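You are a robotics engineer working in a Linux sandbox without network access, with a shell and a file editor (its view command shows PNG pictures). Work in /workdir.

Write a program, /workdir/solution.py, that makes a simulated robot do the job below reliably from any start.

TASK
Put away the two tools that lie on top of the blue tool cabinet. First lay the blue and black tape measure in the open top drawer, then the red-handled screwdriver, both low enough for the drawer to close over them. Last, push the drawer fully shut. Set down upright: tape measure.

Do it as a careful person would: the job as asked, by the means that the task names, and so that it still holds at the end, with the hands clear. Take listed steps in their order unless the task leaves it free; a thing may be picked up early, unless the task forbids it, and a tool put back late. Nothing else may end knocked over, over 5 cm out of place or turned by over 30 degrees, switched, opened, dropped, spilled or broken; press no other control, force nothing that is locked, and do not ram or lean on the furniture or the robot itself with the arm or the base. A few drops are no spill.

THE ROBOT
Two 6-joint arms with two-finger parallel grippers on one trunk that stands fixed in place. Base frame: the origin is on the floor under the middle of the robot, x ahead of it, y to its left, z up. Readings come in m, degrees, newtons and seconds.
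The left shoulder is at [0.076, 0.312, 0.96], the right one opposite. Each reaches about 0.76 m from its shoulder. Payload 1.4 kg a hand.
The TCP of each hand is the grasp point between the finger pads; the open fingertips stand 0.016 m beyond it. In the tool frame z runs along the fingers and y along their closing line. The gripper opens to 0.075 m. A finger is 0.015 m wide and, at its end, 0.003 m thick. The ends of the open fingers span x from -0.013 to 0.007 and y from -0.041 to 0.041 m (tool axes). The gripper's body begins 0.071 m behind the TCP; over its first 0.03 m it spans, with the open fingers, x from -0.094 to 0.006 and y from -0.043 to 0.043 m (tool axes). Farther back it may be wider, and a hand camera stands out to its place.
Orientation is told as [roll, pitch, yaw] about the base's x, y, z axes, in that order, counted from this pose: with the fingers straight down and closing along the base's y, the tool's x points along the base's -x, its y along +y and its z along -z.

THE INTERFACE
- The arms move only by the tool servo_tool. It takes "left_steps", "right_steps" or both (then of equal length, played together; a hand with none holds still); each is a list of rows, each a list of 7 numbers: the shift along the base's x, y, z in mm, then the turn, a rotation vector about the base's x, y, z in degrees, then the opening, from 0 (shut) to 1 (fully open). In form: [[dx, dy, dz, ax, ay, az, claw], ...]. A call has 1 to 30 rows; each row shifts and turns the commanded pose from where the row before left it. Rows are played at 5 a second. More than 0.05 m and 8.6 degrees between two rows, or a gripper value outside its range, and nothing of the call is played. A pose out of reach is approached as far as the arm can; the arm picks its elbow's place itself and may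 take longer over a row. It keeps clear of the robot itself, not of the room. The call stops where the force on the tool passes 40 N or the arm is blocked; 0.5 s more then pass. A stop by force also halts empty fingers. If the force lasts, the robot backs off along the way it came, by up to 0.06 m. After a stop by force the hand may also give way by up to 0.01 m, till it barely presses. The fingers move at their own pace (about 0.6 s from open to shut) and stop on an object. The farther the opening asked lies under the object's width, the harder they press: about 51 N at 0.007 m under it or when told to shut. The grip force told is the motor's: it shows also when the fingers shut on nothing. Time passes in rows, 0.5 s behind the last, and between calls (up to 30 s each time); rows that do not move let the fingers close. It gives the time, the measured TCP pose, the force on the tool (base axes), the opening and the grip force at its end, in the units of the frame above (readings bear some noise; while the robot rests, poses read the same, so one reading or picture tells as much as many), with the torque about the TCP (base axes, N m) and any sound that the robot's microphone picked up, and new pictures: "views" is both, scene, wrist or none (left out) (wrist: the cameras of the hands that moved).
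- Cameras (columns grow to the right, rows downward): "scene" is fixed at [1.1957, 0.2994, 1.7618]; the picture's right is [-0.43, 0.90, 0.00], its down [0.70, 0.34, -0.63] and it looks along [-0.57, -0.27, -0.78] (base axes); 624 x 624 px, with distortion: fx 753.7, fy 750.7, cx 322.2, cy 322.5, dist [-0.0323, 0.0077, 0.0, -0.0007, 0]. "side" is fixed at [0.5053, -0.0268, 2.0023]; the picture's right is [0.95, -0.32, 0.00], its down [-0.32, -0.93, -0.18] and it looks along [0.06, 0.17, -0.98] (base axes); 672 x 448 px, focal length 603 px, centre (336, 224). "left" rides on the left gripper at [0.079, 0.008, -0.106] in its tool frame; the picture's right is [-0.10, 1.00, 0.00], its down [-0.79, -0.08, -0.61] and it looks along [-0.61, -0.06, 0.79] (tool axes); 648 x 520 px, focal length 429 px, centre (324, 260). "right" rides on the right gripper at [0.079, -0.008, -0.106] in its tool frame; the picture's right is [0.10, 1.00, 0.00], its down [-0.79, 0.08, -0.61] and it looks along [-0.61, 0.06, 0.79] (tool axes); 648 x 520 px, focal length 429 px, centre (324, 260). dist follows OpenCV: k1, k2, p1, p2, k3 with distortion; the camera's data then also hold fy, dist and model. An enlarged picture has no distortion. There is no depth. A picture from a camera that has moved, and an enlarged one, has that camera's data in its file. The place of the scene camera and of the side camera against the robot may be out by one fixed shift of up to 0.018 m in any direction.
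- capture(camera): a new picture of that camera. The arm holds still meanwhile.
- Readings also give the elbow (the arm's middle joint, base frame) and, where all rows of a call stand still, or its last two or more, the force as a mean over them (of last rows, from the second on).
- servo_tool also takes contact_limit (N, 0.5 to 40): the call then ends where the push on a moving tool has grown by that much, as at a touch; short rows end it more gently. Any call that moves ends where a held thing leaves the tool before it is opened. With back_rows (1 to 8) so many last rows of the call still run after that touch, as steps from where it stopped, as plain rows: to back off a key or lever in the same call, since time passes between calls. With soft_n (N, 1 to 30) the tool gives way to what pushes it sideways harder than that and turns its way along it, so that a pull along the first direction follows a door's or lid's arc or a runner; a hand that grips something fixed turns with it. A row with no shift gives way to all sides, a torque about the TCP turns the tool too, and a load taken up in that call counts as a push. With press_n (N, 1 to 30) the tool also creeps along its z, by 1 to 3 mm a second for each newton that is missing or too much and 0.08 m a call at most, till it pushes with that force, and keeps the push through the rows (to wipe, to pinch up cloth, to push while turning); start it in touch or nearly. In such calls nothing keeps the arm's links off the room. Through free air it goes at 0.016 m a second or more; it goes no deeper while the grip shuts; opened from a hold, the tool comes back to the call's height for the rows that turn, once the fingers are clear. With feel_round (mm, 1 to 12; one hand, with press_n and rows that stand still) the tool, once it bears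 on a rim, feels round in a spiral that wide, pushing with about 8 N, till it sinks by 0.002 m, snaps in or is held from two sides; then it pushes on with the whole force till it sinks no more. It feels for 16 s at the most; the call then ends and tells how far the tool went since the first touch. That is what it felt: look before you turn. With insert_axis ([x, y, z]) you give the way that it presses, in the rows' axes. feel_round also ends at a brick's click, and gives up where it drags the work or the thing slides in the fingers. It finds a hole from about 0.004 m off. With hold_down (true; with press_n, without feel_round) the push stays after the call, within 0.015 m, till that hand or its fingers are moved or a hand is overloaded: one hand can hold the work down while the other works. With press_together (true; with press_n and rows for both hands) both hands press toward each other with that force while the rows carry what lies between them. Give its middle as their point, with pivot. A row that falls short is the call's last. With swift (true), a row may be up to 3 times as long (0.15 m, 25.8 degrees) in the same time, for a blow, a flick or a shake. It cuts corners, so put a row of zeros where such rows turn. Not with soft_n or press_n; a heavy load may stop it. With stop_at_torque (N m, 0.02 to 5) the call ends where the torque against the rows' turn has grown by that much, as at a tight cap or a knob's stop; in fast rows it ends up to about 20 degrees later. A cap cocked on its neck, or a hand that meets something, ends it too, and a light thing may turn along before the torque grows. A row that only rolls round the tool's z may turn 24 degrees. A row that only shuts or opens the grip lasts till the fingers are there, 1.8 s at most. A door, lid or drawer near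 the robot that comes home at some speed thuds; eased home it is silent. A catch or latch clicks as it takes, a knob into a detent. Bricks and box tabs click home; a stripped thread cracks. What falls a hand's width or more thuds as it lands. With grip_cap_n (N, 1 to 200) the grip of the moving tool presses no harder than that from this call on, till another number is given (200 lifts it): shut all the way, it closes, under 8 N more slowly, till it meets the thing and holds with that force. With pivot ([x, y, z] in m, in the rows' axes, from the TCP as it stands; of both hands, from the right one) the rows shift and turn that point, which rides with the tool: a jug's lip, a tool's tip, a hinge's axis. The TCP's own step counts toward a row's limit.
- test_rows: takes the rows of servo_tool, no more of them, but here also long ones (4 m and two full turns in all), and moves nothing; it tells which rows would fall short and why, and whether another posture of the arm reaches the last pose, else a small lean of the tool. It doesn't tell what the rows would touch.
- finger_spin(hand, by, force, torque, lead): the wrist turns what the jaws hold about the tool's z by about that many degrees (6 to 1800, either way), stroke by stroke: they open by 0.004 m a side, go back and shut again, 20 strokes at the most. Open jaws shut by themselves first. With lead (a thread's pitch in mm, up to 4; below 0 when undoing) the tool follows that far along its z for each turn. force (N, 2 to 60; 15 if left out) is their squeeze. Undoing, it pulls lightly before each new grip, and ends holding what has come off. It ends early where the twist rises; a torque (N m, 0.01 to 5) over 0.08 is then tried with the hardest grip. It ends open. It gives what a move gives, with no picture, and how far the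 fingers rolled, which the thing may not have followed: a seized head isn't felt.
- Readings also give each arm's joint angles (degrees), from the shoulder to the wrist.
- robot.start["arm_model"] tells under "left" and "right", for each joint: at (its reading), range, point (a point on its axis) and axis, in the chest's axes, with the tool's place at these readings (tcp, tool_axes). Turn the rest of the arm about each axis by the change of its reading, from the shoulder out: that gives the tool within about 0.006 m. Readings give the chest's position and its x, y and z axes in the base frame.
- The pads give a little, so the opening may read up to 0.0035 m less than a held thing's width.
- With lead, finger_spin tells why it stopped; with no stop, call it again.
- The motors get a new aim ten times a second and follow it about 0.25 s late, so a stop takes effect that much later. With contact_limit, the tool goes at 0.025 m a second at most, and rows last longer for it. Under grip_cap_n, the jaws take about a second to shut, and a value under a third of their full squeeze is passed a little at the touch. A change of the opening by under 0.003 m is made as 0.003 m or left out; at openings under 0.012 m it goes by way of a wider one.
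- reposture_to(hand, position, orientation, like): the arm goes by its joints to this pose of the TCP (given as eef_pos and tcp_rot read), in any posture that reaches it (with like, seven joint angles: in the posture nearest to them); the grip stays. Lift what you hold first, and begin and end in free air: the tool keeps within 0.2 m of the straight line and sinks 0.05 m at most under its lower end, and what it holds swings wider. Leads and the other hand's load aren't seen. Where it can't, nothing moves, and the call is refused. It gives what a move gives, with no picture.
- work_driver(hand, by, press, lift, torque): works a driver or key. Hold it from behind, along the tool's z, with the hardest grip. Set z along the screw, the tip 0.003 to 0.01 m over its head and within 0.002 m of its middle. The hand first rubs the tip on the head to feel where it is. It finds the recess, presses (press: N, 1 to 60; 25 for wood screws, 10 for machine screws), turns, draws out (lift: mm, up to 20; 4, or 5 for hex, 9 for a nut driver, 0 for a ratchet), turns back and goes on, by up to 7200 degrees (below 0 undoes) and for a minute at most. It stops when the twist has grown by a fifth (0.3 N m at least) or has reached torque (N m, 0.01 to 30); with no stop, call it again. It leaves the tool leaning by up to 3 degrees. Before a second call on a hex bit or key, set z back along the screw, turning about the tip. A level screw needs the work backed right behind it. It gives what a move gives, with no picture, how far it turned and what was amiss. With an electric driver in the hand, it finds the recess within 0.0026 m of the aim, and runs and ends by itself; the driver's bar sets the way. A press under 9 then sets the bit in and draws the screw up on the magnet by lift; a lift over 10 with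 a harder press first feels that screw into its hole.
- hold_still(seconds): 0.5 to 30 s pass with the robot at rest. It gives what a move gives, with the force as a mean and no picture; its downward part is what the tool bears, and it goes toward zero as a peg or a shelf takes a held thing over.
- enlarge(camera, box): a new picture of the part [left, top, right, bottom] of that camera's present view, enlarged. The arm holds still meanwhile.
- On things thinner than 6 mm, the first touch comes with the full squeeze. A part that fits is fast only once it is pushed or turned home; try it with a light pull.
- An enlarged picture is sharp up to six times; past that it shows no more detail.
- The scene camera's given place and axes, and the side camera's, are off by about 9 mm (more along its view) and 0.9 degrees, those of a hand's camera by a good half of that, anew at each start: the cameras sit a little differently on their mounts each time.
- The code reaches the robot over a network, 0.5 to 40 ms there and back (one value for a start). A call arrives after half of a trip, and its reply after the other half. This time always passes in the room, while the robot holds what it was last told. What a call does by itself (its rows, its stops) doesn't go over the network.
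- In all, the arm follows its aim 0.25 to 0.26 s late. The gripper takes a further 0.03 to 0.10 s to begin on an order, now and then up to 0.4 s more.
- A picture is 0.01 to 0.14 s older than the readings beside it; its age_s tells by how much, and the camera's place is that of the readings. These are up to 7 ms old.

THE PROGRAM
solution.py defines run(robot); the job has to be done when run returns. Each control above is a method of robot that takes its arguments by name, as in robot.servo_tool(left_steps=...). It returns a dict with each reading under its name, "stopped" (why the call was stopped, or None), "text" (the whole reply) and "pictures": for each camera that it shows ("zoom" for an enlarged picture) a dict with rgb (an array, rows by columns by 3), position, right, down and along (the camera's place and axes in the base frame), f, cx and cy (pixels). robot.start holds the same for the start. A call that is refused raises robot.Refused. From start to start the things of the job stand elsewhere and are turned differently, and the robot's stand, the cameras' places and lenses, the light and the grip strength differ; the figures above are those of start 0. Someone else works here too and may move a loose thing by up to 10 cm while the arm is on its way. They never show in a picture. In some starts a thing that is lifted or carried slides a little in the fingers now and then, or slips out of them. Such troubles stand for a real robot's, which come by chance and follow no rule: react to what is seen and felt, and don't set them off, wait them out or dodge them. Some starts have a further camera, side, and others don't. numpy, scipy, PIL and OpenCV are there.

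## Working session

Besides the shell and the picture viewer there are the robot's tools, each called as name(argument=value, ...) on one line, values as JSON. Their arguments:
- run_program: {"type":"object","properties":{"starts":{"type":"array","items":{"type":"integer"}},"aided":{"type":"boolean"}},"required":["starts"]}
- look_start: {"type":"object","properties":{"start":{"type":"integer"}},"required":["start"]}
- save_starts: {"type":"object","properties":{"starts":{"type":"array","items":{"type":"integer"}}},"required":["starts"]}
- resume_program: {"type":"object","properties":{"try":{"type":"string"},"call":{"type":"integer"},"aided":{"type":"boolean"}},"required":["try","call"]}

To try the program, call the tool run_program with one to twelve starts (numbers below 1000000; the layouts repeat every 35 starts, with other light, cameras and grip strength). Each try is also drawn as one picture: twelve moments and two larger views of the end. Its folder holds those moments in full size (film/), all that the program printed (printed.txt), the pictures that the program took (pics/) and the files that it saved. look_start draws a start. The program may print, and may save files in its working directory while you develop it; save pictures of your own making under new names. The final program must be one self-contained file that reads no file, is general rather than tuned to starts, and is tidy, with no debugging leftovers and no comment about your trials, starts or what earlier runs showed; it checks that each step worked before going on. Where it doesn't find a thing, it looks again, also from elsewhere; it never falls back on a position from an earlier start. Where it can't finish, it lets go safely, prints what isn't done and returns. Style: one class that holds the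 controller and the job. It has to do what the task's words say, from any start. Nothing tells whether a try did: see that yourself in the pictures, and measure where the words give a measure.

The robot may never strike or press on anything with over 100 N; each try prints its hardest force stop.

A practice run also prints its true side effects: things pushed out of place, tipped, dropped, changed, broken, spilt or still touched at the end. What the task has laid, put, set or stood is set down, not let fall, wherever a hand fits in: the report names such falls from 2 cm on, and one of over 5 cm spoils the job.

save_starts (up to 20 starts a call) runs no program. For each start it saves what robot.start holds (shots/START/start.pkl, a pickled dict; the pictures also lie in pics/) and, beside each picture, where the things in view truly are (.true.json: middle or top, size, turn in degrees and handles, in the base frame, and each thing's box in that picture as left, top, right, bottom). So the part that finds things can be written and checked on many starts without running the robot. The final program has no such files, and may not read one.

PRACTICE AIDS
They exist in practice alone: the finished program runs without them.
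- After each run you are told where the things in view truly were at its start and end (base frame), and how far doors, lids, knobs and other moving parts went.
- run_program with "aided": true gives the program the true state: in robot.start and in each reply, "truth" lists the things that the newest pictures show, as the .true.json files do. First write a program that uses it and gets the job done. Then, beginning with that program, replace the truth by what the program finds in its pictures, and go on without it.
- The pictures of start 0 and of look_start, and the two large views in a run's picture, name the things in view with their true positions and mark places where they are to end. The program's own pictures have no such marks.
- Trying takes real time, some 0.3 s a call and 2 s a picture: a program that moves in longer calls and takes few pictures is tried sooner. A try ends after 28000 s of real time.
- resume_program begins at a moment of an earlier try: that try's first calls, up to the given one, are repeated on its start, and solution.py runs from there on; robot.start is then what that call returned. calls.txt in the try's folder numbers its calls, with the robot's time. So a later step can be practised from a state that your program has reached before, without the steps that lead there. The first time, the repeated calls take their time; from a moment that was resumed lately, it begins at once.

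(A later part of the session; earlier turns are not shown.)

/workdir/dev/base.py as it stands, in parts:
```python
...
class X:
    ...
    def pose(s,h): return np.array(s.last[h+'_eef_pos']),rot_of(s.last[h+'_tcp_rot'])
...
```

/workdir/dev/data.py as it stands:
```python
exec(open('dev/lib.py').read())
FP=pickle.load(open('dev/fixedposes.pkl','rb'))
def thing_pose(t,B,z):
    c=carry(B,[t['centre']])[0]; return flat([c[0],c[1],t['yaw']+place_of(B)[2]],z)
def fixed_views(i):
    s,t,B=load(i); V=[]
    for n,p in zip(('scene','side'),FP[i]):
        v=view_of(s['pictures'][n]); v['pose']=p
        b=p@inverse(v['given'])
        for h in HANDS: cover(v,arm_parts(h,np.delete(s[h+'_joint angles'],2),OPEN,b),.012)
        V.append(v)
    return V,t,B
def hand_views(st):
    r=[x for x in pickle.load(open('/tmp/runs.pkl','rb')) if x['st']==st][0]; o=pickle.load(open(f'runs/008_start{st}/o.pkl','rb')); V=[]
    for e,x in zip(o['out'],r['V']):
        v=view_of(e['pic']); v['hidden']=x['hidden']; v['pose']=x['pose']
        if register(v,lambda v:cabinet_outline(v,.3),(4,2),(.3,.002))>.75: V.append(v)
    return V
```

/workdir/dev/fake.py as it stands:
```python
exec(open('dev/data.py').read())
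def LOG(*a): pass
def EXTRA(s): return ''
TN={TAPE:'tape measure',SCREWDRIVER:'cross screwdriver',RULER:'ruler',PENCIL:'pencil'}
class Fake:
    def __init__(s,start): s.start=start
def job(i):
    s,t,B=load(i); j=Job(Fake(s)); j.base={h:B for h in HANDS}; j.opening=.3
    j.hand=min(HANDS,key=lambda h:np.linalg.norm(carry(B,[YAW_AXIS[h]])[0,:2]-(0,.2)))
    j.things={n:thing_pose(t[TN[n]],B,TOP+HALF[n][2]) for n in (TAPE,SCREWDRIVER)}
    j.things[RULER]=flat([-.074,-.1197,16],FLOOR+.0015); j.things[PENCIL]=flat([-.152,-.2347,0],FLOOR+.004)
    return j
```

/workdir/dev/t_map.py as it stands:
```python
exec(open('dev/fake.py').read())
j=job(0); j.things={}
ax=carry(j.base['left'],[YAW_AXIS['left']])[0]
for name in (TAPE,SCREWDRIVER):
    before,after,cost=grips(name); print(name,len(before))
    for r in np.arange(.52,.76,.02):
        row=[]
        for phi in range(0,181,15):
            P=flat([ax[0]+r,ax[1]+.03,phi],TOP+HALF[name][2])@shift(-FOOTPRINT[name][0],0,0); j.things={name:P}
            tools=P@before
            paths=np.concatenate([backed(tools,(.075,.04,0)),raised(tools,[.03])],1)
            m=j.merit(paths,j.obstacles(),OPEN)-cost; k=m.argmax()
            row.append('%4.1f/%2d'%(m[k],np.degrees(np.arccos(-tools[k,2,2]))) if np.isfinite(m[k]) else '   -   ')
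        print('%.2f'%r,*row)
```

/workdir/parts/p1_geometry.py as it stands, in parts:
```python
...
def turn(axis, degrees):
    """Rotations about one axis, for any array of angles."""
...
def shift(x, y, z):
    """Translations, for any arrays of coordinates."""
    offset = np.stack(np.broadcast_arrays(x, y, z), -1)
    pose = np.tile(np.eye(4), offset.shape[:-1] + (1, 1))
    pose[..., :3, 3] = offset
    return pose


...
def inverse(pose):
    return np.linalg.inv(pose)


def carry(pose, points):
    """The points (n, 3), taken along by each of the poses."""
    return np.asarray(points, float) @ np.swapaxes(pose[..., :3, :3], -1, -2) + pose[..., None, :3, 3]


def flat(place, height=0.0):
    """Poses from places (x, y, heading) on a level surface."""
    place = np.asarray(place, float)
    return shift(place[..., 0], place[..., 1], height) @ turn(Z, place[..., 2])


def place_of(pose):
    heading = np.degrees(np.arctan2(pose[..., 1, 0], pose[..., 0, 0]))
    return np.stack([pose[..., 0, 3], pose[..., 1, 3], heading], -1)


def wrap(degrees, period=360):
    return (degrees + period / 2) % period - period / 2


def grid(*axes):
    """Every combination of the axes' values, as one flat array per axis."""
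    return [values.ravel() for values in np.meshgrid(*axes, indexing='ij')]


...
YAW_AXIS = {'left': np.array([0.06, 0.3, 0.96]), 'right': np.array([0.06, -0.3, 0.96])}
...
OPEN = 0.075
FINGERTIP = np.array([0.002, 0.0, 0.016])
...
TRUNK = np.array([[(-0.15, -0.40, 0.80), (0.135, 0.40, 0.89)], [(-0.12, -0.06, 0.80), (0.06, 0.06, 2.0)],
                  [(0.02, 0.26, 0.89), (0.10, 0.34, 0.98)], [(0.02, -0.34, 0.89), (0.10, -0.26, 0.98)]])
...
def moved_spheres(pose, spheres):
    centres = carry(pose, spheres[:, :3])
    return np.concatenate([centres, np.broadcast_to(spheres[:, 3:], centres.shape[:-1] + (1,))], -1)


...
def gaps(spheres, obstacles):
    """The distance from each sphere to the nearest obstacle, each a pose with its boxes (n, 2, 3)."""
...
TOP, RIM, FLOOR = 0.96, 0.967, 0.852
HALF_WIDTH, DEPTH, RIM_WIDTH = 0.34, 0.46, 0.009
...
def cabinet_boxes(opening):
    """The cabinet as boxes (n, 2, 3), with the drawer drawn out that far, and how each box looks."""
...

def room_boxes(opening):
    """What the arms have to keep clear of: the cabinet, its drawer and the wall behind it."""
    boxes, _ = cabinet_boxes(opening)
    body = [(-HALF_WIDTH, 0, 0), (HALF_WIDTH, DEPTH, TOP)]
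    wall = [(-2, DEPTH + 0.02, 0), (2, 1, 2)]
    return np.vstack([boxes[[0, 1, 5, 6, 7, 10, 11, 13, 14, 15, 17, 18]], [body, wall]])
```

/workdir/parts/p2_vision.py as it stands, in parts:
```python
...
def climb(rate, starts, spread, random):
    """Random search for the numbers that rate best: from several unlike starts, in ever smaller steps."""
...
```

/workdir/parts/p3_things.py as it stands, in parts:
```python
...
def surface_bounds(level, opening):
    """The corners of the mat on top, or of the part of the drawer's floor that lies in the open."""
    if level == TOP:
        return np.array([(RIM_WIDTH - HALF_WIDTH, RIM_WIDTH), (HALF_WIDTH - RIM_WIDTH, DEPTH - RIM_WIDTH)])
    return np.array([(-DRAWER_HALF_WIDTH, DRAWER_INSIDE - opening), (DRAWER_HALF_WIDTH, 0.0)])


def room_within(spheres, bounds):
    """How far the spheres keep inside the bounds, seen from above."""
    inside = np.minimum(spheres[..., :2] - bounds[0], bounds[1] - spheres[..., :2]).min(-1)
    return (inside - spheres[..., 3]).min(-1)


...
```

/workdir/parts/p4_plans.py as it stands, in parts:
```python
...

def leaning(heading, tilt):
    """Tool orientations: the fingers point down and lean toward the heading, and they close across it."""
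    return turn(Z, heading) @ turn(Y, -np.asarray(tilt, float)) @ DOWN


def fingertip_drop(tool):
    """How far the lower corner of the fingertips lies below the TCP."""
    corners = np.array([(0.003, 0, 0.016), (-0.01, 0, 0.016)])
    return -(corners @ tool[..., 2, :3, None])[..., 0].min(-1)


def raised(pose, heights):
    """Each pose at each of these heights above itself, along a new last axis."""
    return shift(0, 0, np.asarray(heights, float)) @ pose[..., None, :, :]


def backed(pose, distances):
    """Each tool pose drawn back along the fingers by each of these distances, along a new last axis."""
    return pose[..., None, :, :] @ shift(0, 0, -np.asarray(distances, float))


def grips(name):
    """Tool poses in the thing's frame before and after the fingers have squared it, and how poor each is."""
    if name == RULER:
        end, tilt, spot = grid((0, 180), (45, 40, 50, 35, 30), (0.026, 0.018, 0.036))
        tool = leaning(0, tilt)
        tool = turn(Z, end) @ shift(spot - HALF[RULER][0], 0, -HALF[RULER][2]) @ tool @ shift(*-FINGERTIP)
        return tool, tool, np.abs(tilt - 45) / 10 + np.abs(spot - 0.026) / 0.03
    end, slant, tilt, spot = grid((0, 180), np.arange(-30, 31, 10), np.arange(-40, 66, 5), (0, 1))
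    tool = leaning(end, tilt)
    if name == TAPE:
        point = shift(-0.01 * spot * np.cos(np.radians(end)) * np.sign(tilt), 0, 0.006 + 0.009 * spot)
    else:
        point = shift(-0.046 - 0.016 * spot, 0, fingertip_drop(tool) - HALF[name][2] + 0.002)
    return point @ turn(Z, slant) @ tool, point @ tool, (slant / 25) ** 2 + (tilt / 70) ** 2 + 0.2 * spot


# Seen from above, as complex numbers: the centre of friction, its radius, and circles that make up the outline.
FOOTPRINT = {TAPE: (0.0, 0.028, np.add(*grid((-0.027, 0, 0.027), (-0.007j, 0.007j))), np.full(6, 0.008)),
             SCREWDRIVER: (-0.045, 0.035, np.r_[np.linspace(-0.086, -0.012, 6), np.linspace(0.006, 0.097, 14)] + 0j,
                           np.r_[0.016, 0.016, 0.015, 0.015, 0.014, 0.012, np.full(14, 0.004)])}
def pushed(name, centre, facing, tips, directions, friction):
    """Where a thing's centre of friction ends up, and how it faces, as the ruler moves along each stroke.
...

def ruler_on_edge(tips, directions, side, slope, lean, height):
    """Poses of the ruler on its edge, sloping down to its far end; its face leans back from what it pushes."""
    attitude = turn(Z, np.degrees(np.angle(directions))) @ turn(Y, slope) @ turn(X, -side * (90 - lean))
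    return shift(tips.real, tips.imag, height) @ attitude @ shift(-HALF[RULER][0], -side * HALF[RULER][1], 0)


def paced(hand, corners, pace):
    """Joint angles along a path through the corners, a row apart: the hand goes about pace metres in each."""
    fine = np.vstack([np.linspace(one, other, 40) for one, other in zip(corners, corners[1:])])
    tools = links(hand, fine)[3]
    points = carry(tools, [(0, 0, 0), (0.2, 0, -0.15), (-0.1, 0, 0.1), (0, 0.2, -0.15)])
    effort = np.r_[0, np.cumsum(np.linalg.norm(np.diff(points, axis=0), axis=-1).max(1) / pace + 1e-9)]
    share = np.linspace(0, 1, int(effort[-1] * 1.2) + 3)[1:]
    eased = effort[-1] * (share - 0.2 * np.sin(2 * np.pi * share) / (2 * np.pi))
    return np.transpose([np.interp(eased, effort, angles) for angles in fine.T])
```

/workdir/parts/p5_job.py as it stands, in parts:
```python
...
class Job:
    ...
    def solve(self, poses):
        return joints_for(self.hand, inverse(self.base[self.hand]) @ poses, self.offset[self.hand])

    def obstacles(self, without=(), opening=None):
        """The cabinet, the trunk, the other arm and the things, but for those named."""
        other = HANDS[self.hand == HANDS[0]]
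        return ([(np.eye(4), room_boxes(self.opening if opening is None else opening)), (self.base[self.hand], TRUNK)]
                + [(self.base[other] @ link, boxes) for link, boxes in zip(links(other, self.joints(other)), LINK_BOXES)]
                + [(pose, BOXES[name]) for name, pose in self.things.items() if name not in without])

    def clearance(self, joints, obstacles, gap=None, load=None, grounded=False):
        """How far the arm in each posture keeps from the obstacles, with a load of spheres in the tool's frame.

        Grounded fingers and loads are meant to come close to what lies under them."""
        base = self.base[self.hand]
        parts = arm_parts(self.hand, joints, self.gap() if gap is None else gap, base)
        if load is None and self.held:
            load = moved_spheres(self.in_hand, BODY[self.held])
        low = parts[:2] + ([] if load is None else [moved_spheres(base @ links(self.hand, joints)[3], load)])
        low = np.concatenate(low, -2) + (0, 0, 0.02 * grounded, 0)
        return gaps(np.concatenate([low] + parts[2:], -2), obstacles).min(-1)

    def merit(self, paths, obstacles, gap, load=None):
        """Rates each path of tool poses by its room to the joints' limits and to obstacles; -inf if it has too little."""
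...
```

```bash
cd /workdir; export OMP_NUM_THREADS=1 OPENBLAS_NUM_THREADS=1
python3 - <<'E'
s=open('parts/p1_geometry.py').read()
old=s[s.index("def room_boxes"):]
new='''def room_boxes(opening):
    """What the arms have to keep clear of: first the surfaces that things lie on, then the rest and the wall."""
    boxes, _ = cabinet_boxes(opening)
    body = [(-HALF_WIDTH, 0, 0), (HALF_WIDTH, DEPTH, TOP - 0.025)]
    wall = [(-2, DEPTH + 0.02, 0), (2, 1, 2)]
    return boxes[[2, 7]], np.vstack([boxes[[0, 1, 5, 6, 10, 11, 13, 14, 15, 17, 18]], [body, wall]])
'''
open('parts/p1_geometry.py','w').write(s.replace(old,new))
s=open('parts/p5_job.py').read()
s=s.replace('''        return ([(np.eye(4), room_boxes(self.opening if opening is None else opening)), (self.base[self.hand], TRUNK)]
''','''        return ([(np.eye(4), boxes) for boxes in room_boxes(self.opening if opening is None else opening)]
                + [(self.base[self.hand], TRUNK)]
''')
s=s.replace('''        low = np.concatenate(low, -2) + (0, 0, 0.02 * grounded, 0)
        return gaps(np.concatenate([low] + parts[2:], -2), obstacles).min(-1)
''','''        return np.minimum(gaps(np.concatenate(low, -2), obstacles[grounded:]).min(-1),
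                          gaps(np.concatenate(parts[2:], -2), obstacles).min(-1))
''').replace("Grounded fingers and loads are meant to come close to what lies under them.","Grounded fingers and loads may come close to the first obstacle, the surfaces that things lie on.")
open('parts/p5_job.py','w').write(s)
s=open('parts/p4_plans.py').read()
old=s[s.index("def fingertip_drop"):s.index("def raised")]
new='''def fingertip_drop(tool, gap):
    """How far the lowest corner of the fingertips lies below the TCP."""
    corners = np.stack(grid((0.003, -0.01), (-gap / 2, gap / 2), [0.016]), -1)
    return -(corners @ tool[..., 2, :3, None])[..., 0].min(-1)


'''
s=s.replace(old,new)
old=s[s.index("def grips"):s.index("# Seen from above")]
new='''def grips(name):
    """Tool poses in the thing's frame before and after the fingers have squared it, and how poor each is."""
    if name == RULER:
        end, tilt, spot = grid((0, 180), (45, 40, 50, 35, 30), (0.026, 0.018, 0.036))
        tool = leaning(0, tilt)
        tool = turn(Z, end) @ shift(spot - HALF[RULER][0], 0, -HALF[RULER][2]) @ tool @ shift(*-FINGERTIP)
        return tool, tool, np.abs(tilt - 45) / 10 + np.abs(spot - 0.026) / 0.03
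    end, slant, bank, tilt, spot = grid((0, 180), np.arange(-30, 31, 7.5), (-8, 0, 8), np.arange(-40, 66, 5), (0, 1))
    tool = leaning(end, tilt)
    askew = turn(Z, slant) @ turn(X, bank) @ tool
    if name == TAPE:
        point = shift(-0.01 * spot * np.cos(np.radians(end)) * np.sign(tilt), 0, 0.006 + 0.009 * spot)
    else:
        point = shift(-0.046 - 0.016 * spot, 0, fingertip_drop(askew, OPEN) - HALF[name][2] + 0.002)
    return point @ askew, point @ tool, (slant / 25) ** 2 + (bank / 10) ** 2 + (tilt / 70) ** 2 + 0.2 * spot


'''
open('parts/p4_plans.py','w').write(s.replace(old,new))
E
sed -i 's/np.arange(.52,.76,.02)/np.arange(.40,.70,.02)/' dev/t_map.py
cat >> dev/t_map.py <<'E'
for i in range(20):
    j=job(i); ax=carry(j.base[j.hand],[YAW_AXIS[j.hand]])[0]; out=[]
    for name in (TAPE,SCREWDRIVER):
        before,after,cost=grips(name); P=j.things[name]; tools=P@before
        paths=np.concatenate([backed(tools,(.075,.04,0)),raised(tools,[.03])],1)
        m=j.merit(paths,j.obstacles(),OPEN)-cost; k=m.argmax()
        c=complex(*(carry(P,[(FOOTPRINT[name][0],0,0)])[0]-ax)[:2])
        out.append('r %.2f phi %4.0f %5.1f'%(abs(c),wrap(place_of(P)[2]-np.degrees(np.angle(c))),m[k])+' at %5.2f %5.2f'%tuple(P[:2,3]))
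        del j.things[name]
    print('%2d'%i,*out,sep=' | ')
E
time python3 dev/t_map.py
```

```text
tape measure 2376
0.40  2.5/25  2.5/25  2.5/25  2.5/30  2.2/40  1.5/39  0.3/35  0.8/39  1.8/34  2.4/35  2.5/30  2.5/25  2.5/25
0.42  2.5/25  2.5/25  2.5/25  2.5/30  2.2/45  1.4/39  0.2/35  0.8/39  1.8/45  2.4/35  2.5/30  2.5/25  2.5/25
0.44  2.5/25  2.5/25  2.5/30  2.4/35  2.2/45  1.3/39  0.1/35  0.7/39  1.8/45  2.3/35  2.5/30  2.5/25  2.5/25
0.46  2.5/25  2.5/30  2.5/30  2.4/35  2.2/45  1.2/39 -0.0/35  0.6/39  1.8/45  2.3/40  2.5/30  2.5/30  2.5/25
0.48  2.5/30  2.5/30  2.5/30  2.4/35  2.1/50  1.1/35 -0.2/40  0.6/35  1.7/50  2.3/40  2.4/35  2.5/30  2.5/30
0.50  2.4/35  2.4/35  2.4/35  2.3/40  2.1/50  1.0/40 -0.4/40  0.5/35  1.7/50  2.2/45  2.4/35  2.4/35  2.4/35
0.52  2.4/35  2.3/40  2.3/40  2.2/45  1.9/55  1.0/55 -0.7/40  0.4/40  1.6/55  2.1/50  2.3/40  2.3/40  2.4/35
0.54  2.3/40  2.3/40  2.2/45  2.1/50  1.6/55  0.6/59 -1.3/35  0.1/40  1.1/55  1.9/55  2.2/45  2.3/40  2.3/40
0.56  2.2/45  2.2/45  2.1/50  1.9/55  1.2/59  0.2/59 -1.4/40 -0.5/60  0.9/59  1.6/55  2.1/50  2.2/45  2.2/45
0.58  2.1/50  2.1/50  2.0/50  1.6/55  0.9/59 -0.5/59    -    -1.1/60  0.5/59  1.4/55  1.9/55  2.1/50  2.1/50
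0.60  2.0/50  1.9/55  1.9/55  1.2/59  0.5/59 -1.1/60    -       -    -0.1/59  1.0/59  1.6/55  1.9/55  2.0/50
0.62  1.9/55  1.8/55  1.3/55  0.9/59 -0.3/59    -       -       -    -0.9/60  0.6/59  1.2/59  1.7/55  1.9/55
0.64  1.3/55  1.3/59  1.0/59  0.3/59 -1.2/60    -       -       -       -    -0.3/59  0.8/59  1.2/59  1.3/55
0.66  0.9/59  0.8/59  0.3/59 -1.1/60    -       -       -       -       -       -    -0.4/59  0.7/59  0.9/59
0.68    -       -       -       -       -       -       -       -       -       -       -       -       -   
screwdriver 2376
0.40  2.5/19  2.5/19  2.5/19  2.4/25  2.3/35  1.7/45  0.7/16  1.1/26  2.1/35  2.4/30  2.4/25  2.5/19  2.5/19
0.42  2.5/19  2.5/19  2.4/25  2.4/25  2.3/35  1.6/45  0.6/35  1.1/45  2.0/35  2.4/30  2.4/25  2.4/25  2.5/19
0.44  2.4/25  2.4/25  2.4/25  2.4/30  2.2/40  1.5/45  0.4/40  1.0/45  1.9/35  2.3/30  2.4/25  2.4/25  2.4/25
0.46  2.4/25  2.4/25  2.4/25  2.4/30  2.2/40  1.5/40  0.3/40  0.9/45  1.9/40  2.3/35  2.4/30  2.4/25  2.4/25
0.48  2.4/25  2.4/25  2.4/30  2.3/30  2.1/45  1.3/45  0.0/40  0.8/40  1.7/40  2.3/35  2.4/30  2.4/25  2.4/25
0.50  2.4/30  2.4/30  2.4/30  2.3/35  2.1/45  1.3/45 -0.0/45  0.8/40  1.5/40  2.1/35  2.3/35  2.4/30  2.4/30
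0.52  2.3/35  2.3/35  2.3/35  2.2/40  1.9/45  1.0/40 -0.1/50  0.6/45  1.3/45  1.9/40  2.2/35  2.3/35  2.3/35
0.54  2.2/40  2.2/40  2.2/40  2.1/45  1.5/45  0.8/40 -0.6/50  0.2/50  1.0/45  1.4/40  1.9/40  2.0/40  2.1/35
0.56  2.2/40  2.2/40  2.1/45  1.8/45  0.9/45  0.0/50    -    -0.4/50  0.5/45  1.3/45  1.4/40  1.8/40  1.9/40
0.58  2.1/45  2.1/45  1.9/45  1.3/45  0.6/40 -0.2/40    -       -     0.2/50  0.5/45  1.3/45  1.3/45  1.5/45
0.60  1.9/45  1.9/45  1.4/45  0.5/45 -0.2/50    -       -       -    -0.6/50  0.4/50  0.5/50  0.8/45  0.9/45
0.62  1.3/45  1.0/45  0.4/50 -0.0/50 -1.0/50    -       -       -       -    -0.7/50  0.1/50  0.1/50  0.2/50
0.64  0.3/50  0.1/50 -0.2/50 -1.1/50    -       -       -       -       -       -       -       -       -   
0.66    -       -       -       -       -       -       -       -       -       -       -       -       -   
0.68    -       -       -       -       -       -       -       -       -       -       -       -       -   
 0 | r 0.49 phi  152   2.4 at -0.10  0.11 | r 0.72 phi  -15  -inf at  0.17  0.12
 1 | r 0.39 phi   77   1.0 at -0.20  0.14 | r 0.55 phi  -37   2.1 at -0.10  0.31
 2 | r 0.72 phi   10  -inf at -0.09  0.21 | r 0.54 phi  136   1.7 at  0.16  0.20
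 3 | r 0.38 phi  117   1.9 at -0.23  0.08 | r 0.63 phi  180  -inf at -0.02  0.13
 4 | r 0.44 phi -173   2.5 at -0.15  0.09 | r 0.63 phi -120  -inf at  0.00  0.26
 5 | r 0.49 phi -109   1.1 at -0.28  0.11 | r 0.65 phi   11  -inf at -0.07  0.18
 6 | r 0.40 phi   52   2.3 at -0.25  0.15 | r 0.51 phi -101   0.7 at -0.14  0.17
 7 | r 0.45 phi  -76   1.0 at -0.15  0.19 | r 0.61 phi   -2   1.9 at  0.06  0.19
 8 | r 0.74 phi -157  -inf at -0.05  0.15 | r 0.95 phi  102  -inf at  0.20  0.14
 9 | r 0.44 phi -150   2.4 at -0.16  0.05 | r 0.79 phi  109  -inf at  0.18  0.15
10 | r 0.68 phi  -76  -inf at -0.09  0.09 | r 0.84 phi  -98  -inf at -0.02  0.26
11 | r 0.75 phi  123  -inf at -0.05  0.17 | r 0.94 phi  -90  -inf at  0.20  0.14
12 | r 0.74 phi  -42  -inf at -0.12  0.22 | r 0.80 phi   14  -inf at  0.04  0.20
13 | r 0.35 phi  141   2.5 at -0.29  0.17 | r 0.77 phi -167  -inf at  0.07  0.34
14 | r 0.53 phi   60   1.7 at -0.21  0.08 | r 0.73 phi  -25  -inf at  0.05  0.09
15 | r 0.68 phi -129  -inf at -0.09  0.09 | r 0.90 phi   12  -inf at  0.20  0.14
16 | r 0.51 phi  -63   1.7 at -0.25  0.29 | r 0.71 phi  -80  -inf at  0.06  0.27
17 | r 0.76 phi -131  -inf at -0.09  0.21 | r 0.84 phi  -32  -inf at  0.12  0.15
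18 | r 0.49 phi  -47   2.3 at -0.29  0.14 | r 0.65 phi  -12  -inf at -0.02  0.07
19 | r 0.60 phi  -13   1.8 at -0.20  0.19 | r 0.73 phi -100  -inf at -0.05  0.21
real	0m7.955s
user	0m7.437s
sys	0m0.488s
```

```bash
cd /workdir; export OMP_NUM_THREADS=1 OPENBLAS_NUM_THREADS=1
python3 - <<'E'
s=open('parts/p4_plans.py').read()
old=s[s.index("def ruler_on_edge"):s.index("def paced")]
new='''def on_mat(name, pose):
    """A thing's centre of friction and the way it faces."""
    facing = np.exp(1j * np.radians(place_of(pose)[2]))
    return complex(*pose[:2, 3]) + facing * FOOTPRINT[name][0], facing


def shortfall(name, centre, facing, axis):
    """By how much a thing lies too far from the arm's axis for an easy grasp; least if it points along the arm."""
    askew = facing * np.exp(-1j * np.angle(centre - axis))
    reach = 0.62 if name == TAPE else 0.575 + 0.015 * askew.real
    return np.abs(centre - axis) - reach + 0.09 * askew.imag ** 2 + 0.1 * askew.imag ** 12


# A stroke's numbers: the ruler's angle to the arm, how far its end passes the thing, the angle between the stroke and
# the ruler's normal, the stroke's length, how far the ruler turns on the way, its slope and its lean.
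STROKE_LOW = np.array([-120, -0.01, -45, 0.03, -30, 4, 10])
STROKE_HIGH = np.array([120, 0.11, 45, 0.15, 30, 11, 30])
STANDOFF, EDGE_HEIGHT = 0.018, 0.007


def strokes(name, centre, facing, axis, numbers, steps):
    """The tips and directions along each stroke, and the poses of the ruler on its edge that go with them."""
    angle, overshoot, swerve, length, twist, slope, lean = np.clip(numbers, STROKE_LOW, STROKE_HIGH).T[..., None]
    middle, _, circles, radii = FOOTPRINT[name]
    side, share = np.where(angle > 0, 1, -1), np.linspace(0, 1, steps)
    along = np.exp(1j * (np.angle(centre - axis) + np.radians(angle)))
    spots = facing * (circles - middle) / along
    behind = np.where(spots.real - radii < overshoot + STANDOFF, radii - side * spots.imag, 0).max(1, keepdims=True)
    heading = 1j * side * np.exp(1j * side * np.radians(swerve))
    tips = centre + along * (overshoot - 1j * side * (behind + STANDOFF) + heading * length * share)
    directions = along * np.exp(1j * side * np.radians(twist) * share)
    attitude = turn(Z, np.degrees(np.angle(directions))) @ turn(Y, slope) @ turn(X, -side * (90 - lean))
    corner = shift(-HALF[RULER][0], -side * HALF[RULER][1], 0)
    return tips, directions, shift(tips.real, tips.imag, TOP + EDGE_HEIGHT) @ attitude @ corner


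def stroke_cost(name, centre, facing, axis, numbers, others):
    """What is left to do after each stroke, over the likely errors, and more where the thing would run into something."""
    tips, directions, _ = strokes(name, centre, facing, axis, numbers, 40)
    middle, _, circles, radii = FOOTPRINT[name]
    costs = []
    for slide, skew, friction in ((0.008, 8, 0.15), (-0.008, -8, 0.15), (0.008, -8, 0.5), (-0.008, 8, 0.5)):
        centres, facings = pushed(name, centre + slide * directions[:, 0], facing * np.exp(1j * np.radians(skew)),
                                  tips, directions, friction)
        spots = centres[:, ::13, None] + facings[:, ::13, None] * (circles - middle)
        spheres = np.stack(np.broadcast_arrays(spots.real, spots.imag, TOP + 0.015, radii), -1)
        room = np.minimum(room_within(spheres, surface_bounds(TOP, 0)), gaps(spheres, others).min(-1))
        cramped = np.maximum(0.035 - room, 0)
        left = shortfall(name, centres[:, -1], facings[:, -1], axis)
        costs.append(np.maximum(left, -0.03) + 2 * cramped[:, -1] + 3 * (cramped.max(1) - cramped[:, 0]))
    return (np.mean(costs, 0) + np.max(costs, 0)) / 2 + 0.05 * np.abs(tips[:, -1] - tips[:, 0])


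'''
open('parts/p4_plans.py','w').write(s.replace(old,new))
E
cat > parts/p6_job.py <<'E'

    # ------------------------------------------------------------ planning

    def axis(self):
        return complex(*carry(self.base[self.hand], [YAW_AXIS[self.hand]])[0, :2])

    def grasps(self, name, pose):
        """The grips that the arm can take on the thing there, best first: tool poses, poses in the tool, ratings."""
        before, after, cost = grips(name)
        tools = pose @ before
        if name == RULER:
            paths = raised(tools, (0, 0.04, 0.08, 0.12, 0.16))
            rating = self.merit(paths, self.obstacles([RULER]), SPAN[name])
        else:
            paths = np.concatenate([backed(tools, (APPROACH, APPROACH / 2, 0)), raised(tools, [0.03])], 1)
            rating = self.merit(paths, self.obstacles([name, self.held]) + [(pose, BOXES[name])], SPAN[name], NO_LOAD)
        order = np.argsort(cost - rating)[:np.isfinite(rating).sum()]
        return tools[order], inverse(after[order]), (rating - cost)[order]

    def berths(self, name, in_hand):
        """The poses on the drawer's bare floor at which the arm can set the thing down, best first, and their ratings."""
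        bounds = surface_bounds(FLOOR, self.opening)
        places = grid(*(np.arange(low + 0.03, high - 0.03, 0.015) for low, high in bounds.T), np.arange(0, 360, 10))
        poses = flat(np.transpose(places), FLOOR + HALF[name][2])
        poses = poses[self.solve(raised(poses @ inverse(in_hand), (0, HOVER)))[1].min(1) > 3]
        spheres = moved_spheres(poses, BODY[name])
        others = [(pose, BOXES[other]) for other, pose in self.things.items() if other != name]
        room = np.minimum(room_within(spheres, bounds), gaps(spheres, others).min(-1, initial=1))
        chosen = self.random.permutation(np.flatnonzero(room > 0.011))[:1200]
        tools, load = poses[chosen] @ inverse(in_hand), moved_spheres(in_hand, BODY[name])
        rating = self.merit(raised(tools, np.linspace(0, HOVER, 4)), self.obstacles([name]), RELEASE, load)
        order = np.argsort(-rating)[:np.isfinite(rating).sum()]
        return poses[chosen[order]], rating[order]

    def plan_stroke(self, name):
        """The numbers of the stroke that brings the thing nearest to a grasp, and a function that rates such numbers."""
        centre, facing = on_mat(name, self.things[name])
        axis, obstacles = self.axis(), self.obstacles([name])
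        others = [(pose, BOXES[other]) for other, pose in self.things.items() if other != name]

        def rate(numbers):
            tools = strokes(name, centre, facing, axis, numbers, 4)[2] @ inverse(self.in_hand)
            paths = np.concatenate([raised(tools[:, 0], [SWING]), tools, raised(tools[:, -1], [SWING])], 1)
            rating = 0.01 * self.merit(paths, obstacles, self.gap())
            fits = np.flatnonzero(np.isfinite(rating))
            room = self.clearance(self.solve(tools[fits])[0], [(self.things[name], BOXES[name])], load=NO_LOAD)
            rating[fits] -= stroke_cost(name, centre, facing, axis, numbers[fits], others) + (room[:, 0] < 0.02)
            return rating

        starts = self.random.uniform(STROKE_LOW, STROKE_HIGH, (3000, len(STROKE_LOW)))
        return climb(rate, starts, (STROKE_HIGH - STROKE_LOW) * (0.04, 0.1, 0.15, 0.15, 0.15, 0.2, 0.2), self.random), rate
E
python3 - <<'E'
s=open('/workdir/parts/p4_plans.py').read()
s=s.replace('''def leaning(heading''','''SPAN = {TAPE: OPEN, SCREWDRIVER: OPEN, RULER: 0.056}  # the fingers' gap before a grasp
RELEASE = 0.052                                       # their gap on letting go
APPROACH, HOVER, SWING = 0.075, 0.135, 0.085          # the free ways to a grasp, a berth and a stroke
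NO_LOAD = np.zeros((0, 4))


def leaning(heading''',1)
open('/workdir/parts/p4_plans.py','w').write(s)
E
cat > dev/t_plan.py <<'E'
exec(open('dev/fake.py').read())
import time,sys
for i in (0,7,1,2,3,5,8):
    j=job(i); t0=time.time()
    T,H,r=j.grasps(RULER,j.things[RULER]); line='%d ruler %d %.1f'%(i,len(r),r[0] if len(r) else -9)
    for name in (TAPE,SCREWDRIVER):
        for end in (0,180):
          for tilt in (20,45,55):
            if name==SCREWDRIVER and tilt==55: continue
            tool=leaning(end,tilt); G=(shift(0,0,.01) if name==TAPE else shift(-.046,0,fingertip_drop(tool,OPEN)-.0135))@tool
            P,r=j.berths(name,inverse(G)); line+='\n   %s %d %d: %d'%(name,end,tilt,len(r))+(' %.1f '%r[0]+str(place_of(P[0]).round(2)) if len(r) else '')
            if name==TAPE: break_=1
        if name==TAPE: pass
    print(line,'%.1fs'%(time.time()-t0))
E
time python3 dev/t_plan.py
```

```text
Traceback (most recent call last):
  File "/workdir/dev/t_plan.py", line 1, in <module>
    exec(open('dev/fake.py').read())
    ~~~~^^^^^^^^^^^^^^^^^^^^^^^^^^^^
  File "<string>", line 1, in <module>
  File "<string>", line 1, in <module>
  File "<string>", line 2, in <module>
  File "/workdir/parts/p6_job.py", line 4
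    def axis(self):
IndentationError: unexpected indent

real	0m0.404s
user	0m0.307s
sys	0m0.060s
```

```bash
cd /workdir; export OMP_NUM_THREADS=1 OPENBLAS_NUM_THREADS=1
cat > dev/lib.py <<'E'
import glob as _g
_src=''.join(open(_f).read() for _f in sorted(_g.glob('/workdir/parts/p*.py')))
open('/tmp/all.py','w').write(_src)
exec(compile(_src,'/tmp/all.py','exec')); exec(open('/workdir/dev/tools.py').read())
E
time python3 dev/t_plan.py
```

```text
0 ruler 6 2.1
   tape measure 0 20: 27 2.8 [ -0.24  -0.09 -20.  ]
   tape measure 0 45: 120 3.0 [-0.22 -0.1  20.  ]
   tape measure 0 55: 131 3.0 [-0.22 -0.09 10.  ]
   tape measure 180 20: 27 2.8 [ -0.24  -0.09 160.  ]
   tape measure 180 45: 120 3.0 [ -0.22  -0.09 170.  ]
   tape measure 180 55: 131 3.0 [ -0.22  -0.09 180.  ]
   screwdriver 0 20: 13 2.4 [-0.18 -0.07 10.  ]
   screwdriver 0 45: 21 2.6 [-0.16 -0.07 10.  ]
   screwdriver 180 20: 0
   screwdriver 180 45: 12 2.2 [  -0.16   -0.07 -170.  ] 0.5s
7 ruler 12 2.2
   tape measure 0 20: 73 3.0 [ -0.22  -0.09 -10.  ]
   tape measure 0 45: 161 3.0 [-0.21 -0.09  0.  ]
   tape measure 0 55: 196 3.0 [-0.22 -0.07 10.  ]
   tape measure 180 20: 73 3.0 [ -0.22  -0.09 170.  ]
   tape measure 180 45: 161 3.0 [ -0.21  -0.09 180.  ]
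   tape measure 180 55: 196 3.0 [ -0.22  -0.09 180.  ]
   screwdriver 0 20: 25 2.6 [-0.18 -0.07 20.  ]
   screwdriver 0 45: 22 2.6 [-0.16 -0.07 10.  ]
   screwdriver 180 20: 0
   screwdriver 180 45: 12 2.2 [  -0.16   -0.07 -170.  ] 0.5s
1 ruler 11 2.0
   tape measure 0 20: 320 3.0 [-0.24 -0.09 20.  ]
   tape measure 0 45: 682 3.0 [ 0.03 -0.19 10.  ]
   tape measure 0 55: 692 2.8 [ 0.06 -0.18  0.  ]
   tape measure 180 20: 320 3.0 [  -0.22   -0.09 -170.  ]
   tape measure 180 45: 675 3.0 [  0.06  -0.16 170.  ]
   tape measure 180 55: 715 2.8 [  0.03  -0.19 180.  ]
   screwdriver 0 20: 65 2.8 [ 0.   -0.18 10.  ]
   screwdriver 0 45: 300 2.6 [ 0.09 -0.18  0.  ]
   screwdriver 180 20: 16 2.5 [ -0.07  -0.19 180.  ]
   screwdriver 180 45: 161 2.6 [  0.03  -0.18 170.  ] 0.8s
2 ruler 12 2.2
   tape measure 0 20: 842 3.0 [  0.18  -0.16 150.  ]
   tape measure 0 45: 602 3.0 [ -0.01  -0.19 180.  ]
   tape measure 0 55: 559 2.8 [  0.06  -0.19 180.  ]
   tape measure 180 20: 857 3.0 [ 0.21 -0.15 40.  ]
   tape measure 180 45: 592 3.0 [ 0.21 -0.1  10.  ]
   tape measure 180 55: 535 2.8 [  0.09  -0.16 -30.  ]
   screwdriver 0 20: 667 3.0 [   0.14   -0.18 -170.  ]
   screwdriver 0 45: 305 2.7 [  0.17  -0.16 180.  ]
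   screwdriver 180 20: 583 3.0 [ 0.2  -0.16 40.  ]
   screwdriver 180 45: 790 2.6 [ 0.15 -0.19 20.  ] 1.0s
3 ruler 12 2.2
   tape measure 0 20: 260 3.0 [-0.24 -0.09 20.  ]
   tape measure 0 45: 573 3.0 [  0.    -0.21 -30.  ]
   tape measure 0 55: 623 2.8 [ 0.05 -0.16 20.  ]
   tape measure 180 20: 260 3.0 [ -0.21  -0.09 180.  ]
   tape measure 180 45: 573 3.0 [   0.     -0.18 -170.  ]
   tape measure 180 55: 613 2.8 [  -0.01   -0.16 -160.  ]
   screwdriver 0 20: 37 2.6 [-0.18 -0.07 20.  ]
   screwdriver 0 45: 198 2.6 [ 0.08 -0.18  0.  ]
   screwdriver 180 20: 8 2.1 [ -0.18  -0.07 180.  ]
   screwdriver 180 45: 96 2.6 [ -0.01  -0.21 170.  ] 0.7s
5 ruler 12 2.2
   tape measure 0 20: 74 3.0 [-0.24 -0.1  20.  ]
   tape measure 0 45: 208 3.0 [-0.22 -0.09 20.  ]
   tape measure 0 55: 249 3.0 [-0.22 -0.07 10.  ]
   tape measure 180 20: 74 3.0 [  -0.24   -0.1  -160.  ]
   tape measure 180 45: 208 3.0 [  -0.22   -0.09 -160.  ]
   tape measure 180 55: 249 3.0 [  -0.22   -0.09 -170.  ]
   screwdriver 0 20: 18 2.6 [-0.18 -0.07 20.  ]
   screwdriver 0 45: 26 2.6 [-0.16 -0.07 10.  ]
   screwdriver 180 20: 0
   screwdriver 180 45: 16 2.2 [  -0.16   -0.07 -170.  ] 0.5s
8 ruler 12 2.2
   tape measure 0 20: 74 3.0 [-0.24 -0.1  30.  ]
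   tape measure 0 45: 273 3.0 [-0.22 -0.09 30.  ]
   tape measure 0 55: 350 3.0 [-0.22 -0.1  10.  ]
   tape measure 180 20: 74 3.0 [  -0.24   -0.1  -150.  ]
   tape measure 180 45: 273 3.0 [  -0.21   -0.09 -160.  ]
   tape measure 180 55: 350 3.0 [ -0.22  -0.09 180.  ]
   screwdriver 0 20: 14 2.6 [-0.18 -0.07 20.  ]
   screwdriver 0 45: 41 2.6 [-0.16 -0.07 10.  ]
   screwdriver 180 20: 0
   screwdriver 180 45: 22 2.5 [  -0.1    -0.19 -170.  ] 0.5s
real	0m4.870s
user	0m4.490s
sys	0m0.376s
```

```bash
cd /workdir; export OMP_NUM_THREADS=1 OPENBLAS_NUM_THREADS=1
cat > dev/t_rake.py <<'E'
exec(open('dev/fake.py').read())
import time,sys
for i in map(int,sys.argv[1:] or range(20)):
    j=job(i); ax=j.axis()
    T,H,r=j.grasps(RULER,j.things[RULER]); j.in_hand=H[0]
    if carry(inverse(H[0]),[(0,0,0)])[0,0]>0: j.in_hand=H[0]@turn(Z,180)
    del j.things[RULER]; j.held=RULER; j.state=dict(j.state); j.state[j.hand+'_finger_gap']=.033
    for name in (TAPE,SCREWDRIVER):
        line=[]; t0=time.time()
        for k in range(9):
            r=j.grasps(name,j.things[name])[2]; c,f=on_mat(name,j.things[name])
            line.append('r%.2f/%.0f@(%.2f,%.2f)'%(abs(c-ax),np.degrees(np.angle(f/(c-ax))),c.real,c.imag))
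            if len(r) and r[0]>(0.3 if k==0 else 1.2): line.append('OK %.1f'%r[0]); break
            n,rate=j.plan_stroke(name); n=np.clip(n,STROKE_LOW,STROKE_HIGH)
            if not np.isfinite(rate(n[None])[0]): line.append('NO STROKE'); break
            tips,dirs,_=strokes(name,c,f,ax,n[None],50); cs,fs=pushed(name,c,f,tips,dirs,.3); c,f=cs[0,-1],fs[0,-1]
            line.append('[%.0f o%.0f s%.0f L%.0f t%.0f]'%(n[0],n[1]*100,n[2],n[3]*100,n[4]))
            m=c-f*FOOTPRINT[name][0]; j.things[name]=flat([m.real,m.imag,np.degrees(np.angle(f))],TOP+HALF[name][2])
        if k or 'NO' in line[-1]: print(i,name[:4],*line,'%.0fs'%(time.time()-t0),flush=True)
        del j.things[name]
E
(python3 dev/t_rake.py 0 1 2 3 4 5 6 7 8 9 > /tmp/a.txt 2>&1 & python3 dev/t_rake.py 10 11 12 13 14 15 16 17 18 19 > /tmp/b.txt 2>&1; wait); cat /tmp/a.txt /tmp/b.txt
```

```text
0 scre r0.72/-15@(0.13,0.13) [52 o-0 s-17 L15 t-30] r0.65/11@(0.06,0.23) [54 o1 s1 L15 t-15] r0.55/29@(-0.05,0.28) OK 2.1 2s
2 tape r0.72/10@(-0.09,0.21) [-65 o5 s8 L15 t12] r0.61/16@(0.03,0.19) OK 1.5 1s
3 scre r0.63/180@(0.02,0.16) [-57 o10 s7 L11 t-30] r0.55/156@(-0.02,0.06) OK 1.4 1s
4 scre r0.63/-120@(0.01,0.31) [67 o11 s1 L13 t-30] r0.50/-152@(-0.15,0.35) OK 2.3 1s
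5 scre r0.65/11@(-0.10,0.15) [59 o2 s-6 L15 t-30] r0.57/19@(-0.22,0.17) OK 2.1 1s
8 tape r0.74/-157@(-0.05,0.15) [59 o11 s-2 L15 t-30] r0.63/-163@(-0.22,0.16) OK 1.4 1s
8 scre r0.95/102@(0.23,0.11) NO STROKE 0s
9 scre r0.79/109@(0.20,0.11) [46 o8 s17 L15 t-21] r0.74/16@(0.14,0.19) [57 o2 s-2 L15 t-30] r0.65/17@(0.04,0.26) [59 o2 s-5 L15 t-30] r0.55/18@(-0.07,0.31) OK 2.2 3s
10 tape r0.68/-76@(-0.09,0.09) [67 o11 s-4 L14 t-30] r0.57/-154@(-0.24,0.10) OK 2.1 1s
10 scre r0.84/-98@(-0.05,0.30) [-37 o5 s29 L15 t10] r0.79/-12@(-0.05,0.22) [-52 o2 s-7 L15 t-28] r0.71/-13@(-0.05,0.09) [43 o1 s-8 L15 t-19] r0.64/14@(-0.16,0.12) [50 o2 s1 L13 t-17] r0.56/24@(-0.27,0.11) OK 2.1 4s
11 tape r0.75/123@(-0.05,0.17) [-60 o2 s14 L13 t-0] r0.65/164@(-0.11,0.07) [54 o8 s-45 L15 t-27] r0.58/-166@(-0.25,0.12) OK 2.1 2s
11 scre r0.94/-90@(0.18,0.17) [-29 o-1 s14 L15 t30] r0.92/-6@(0.19,0.11) [23 o3 s15 L15 t9] r0.85/23@(0.08,0.15) [40 o3 s16 L15 t-8] r0.75/23@(-0.04,0.16) [50 o3 s4 L15 t-21] r0.66/19@(-0.17,0.16) [59 o3 s7 L14 t-23] r0.58/29@(-0.27,0.13) OK 1.7 4s
12 tape r0.74/-42@(-0.12,0.22) [-61 o11 s17 L15 t-30] r0.63/-23@(-0.14,0.07) OK 1.3 1s
12 scre r0.80/14@(0.01,0.16) [49 o2 s7 L15 t-11] r0.70/28@(-0.11,0.15) [56 o5 s-3 L15 t-30] r0.61/14@(-0.24,0.15) OK 1.3 2s
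13 scre r0.77/-167@(0.10,0.37) [-44 o11 s2 L15 t-30] r0.68/173@(0.10,0.22) [-65 o11 s-7 L15 t-30] r0.56/151@(0.03,0.08) OK 1.7 2s
14 scre r0.73/-25@(0.01,0.09) [28 o3 s5 L15 t-3] r0.67/16@(-0.07,0.14) [59 o2 s-5 L15 t-30] r0.58/18@(-0.19,0.16) OK 2.1 2s
15 tape r0.68/-129@(-0.09,0.09) [59 o11 s-1 L13 t-30] r0.57/-162@(-0.25,0.11) OK 2.1 1s
15 scre r0.90/12@(0.17,0.11) [27 o3 s20 L15 t13] r0.81/31@(0.05,0.14) [46 o7 s5 L15 t-24] r0.72/11@(-0.09,0.16) [51 o2 s-1 L15 t-27] r0.63/13@(-0.22,0.16) [-30 o4 s14 L15 t2] r0.58/-24@(-0.21,0.08) OK 1.9 4s
16 scre r0.71/-80@(0.03,0.30) [-59 o11 s3 L15 t-30] r0.59/-15@(-0.01,0.14) OK 1.9 1s
17 tape r0.76/-131@(-0.09,0.21) [54 o2 s14 L15 t11] r0.65/-176@(-0.21,0.17) OK 1.3 1s
17 scre r0.84/-32@(0.08,0.15) [-45 o5 s34 L13 t-8] r0.77/-25@(0.04,0.07) [6 o5 s23 L15 t19] r0.73/15@(-0.04,0.11) [54 o3 s-3 L15 t-30] r0.64/13@(-0.16,0.12) [65 o2 s-12 L15 t-30] r0.56/27@(-0.27,0.11) OK 2.1 5s
18 scre r0.65/-12@(-0.07,0.06) [20 o3 s14 L15 t10] r0.58/19@(-0.17,0.12) OK 1.9 1s
19 scre r0.73/-100@(-0.07,0.25) [-61 o11 s6 L15 t-30] r0.63/-19@(-0.11,0.11) [48 o0 s-15 L15 t-28] r0.57/8@(-0.21,0.15) OK 2.1 3s
```

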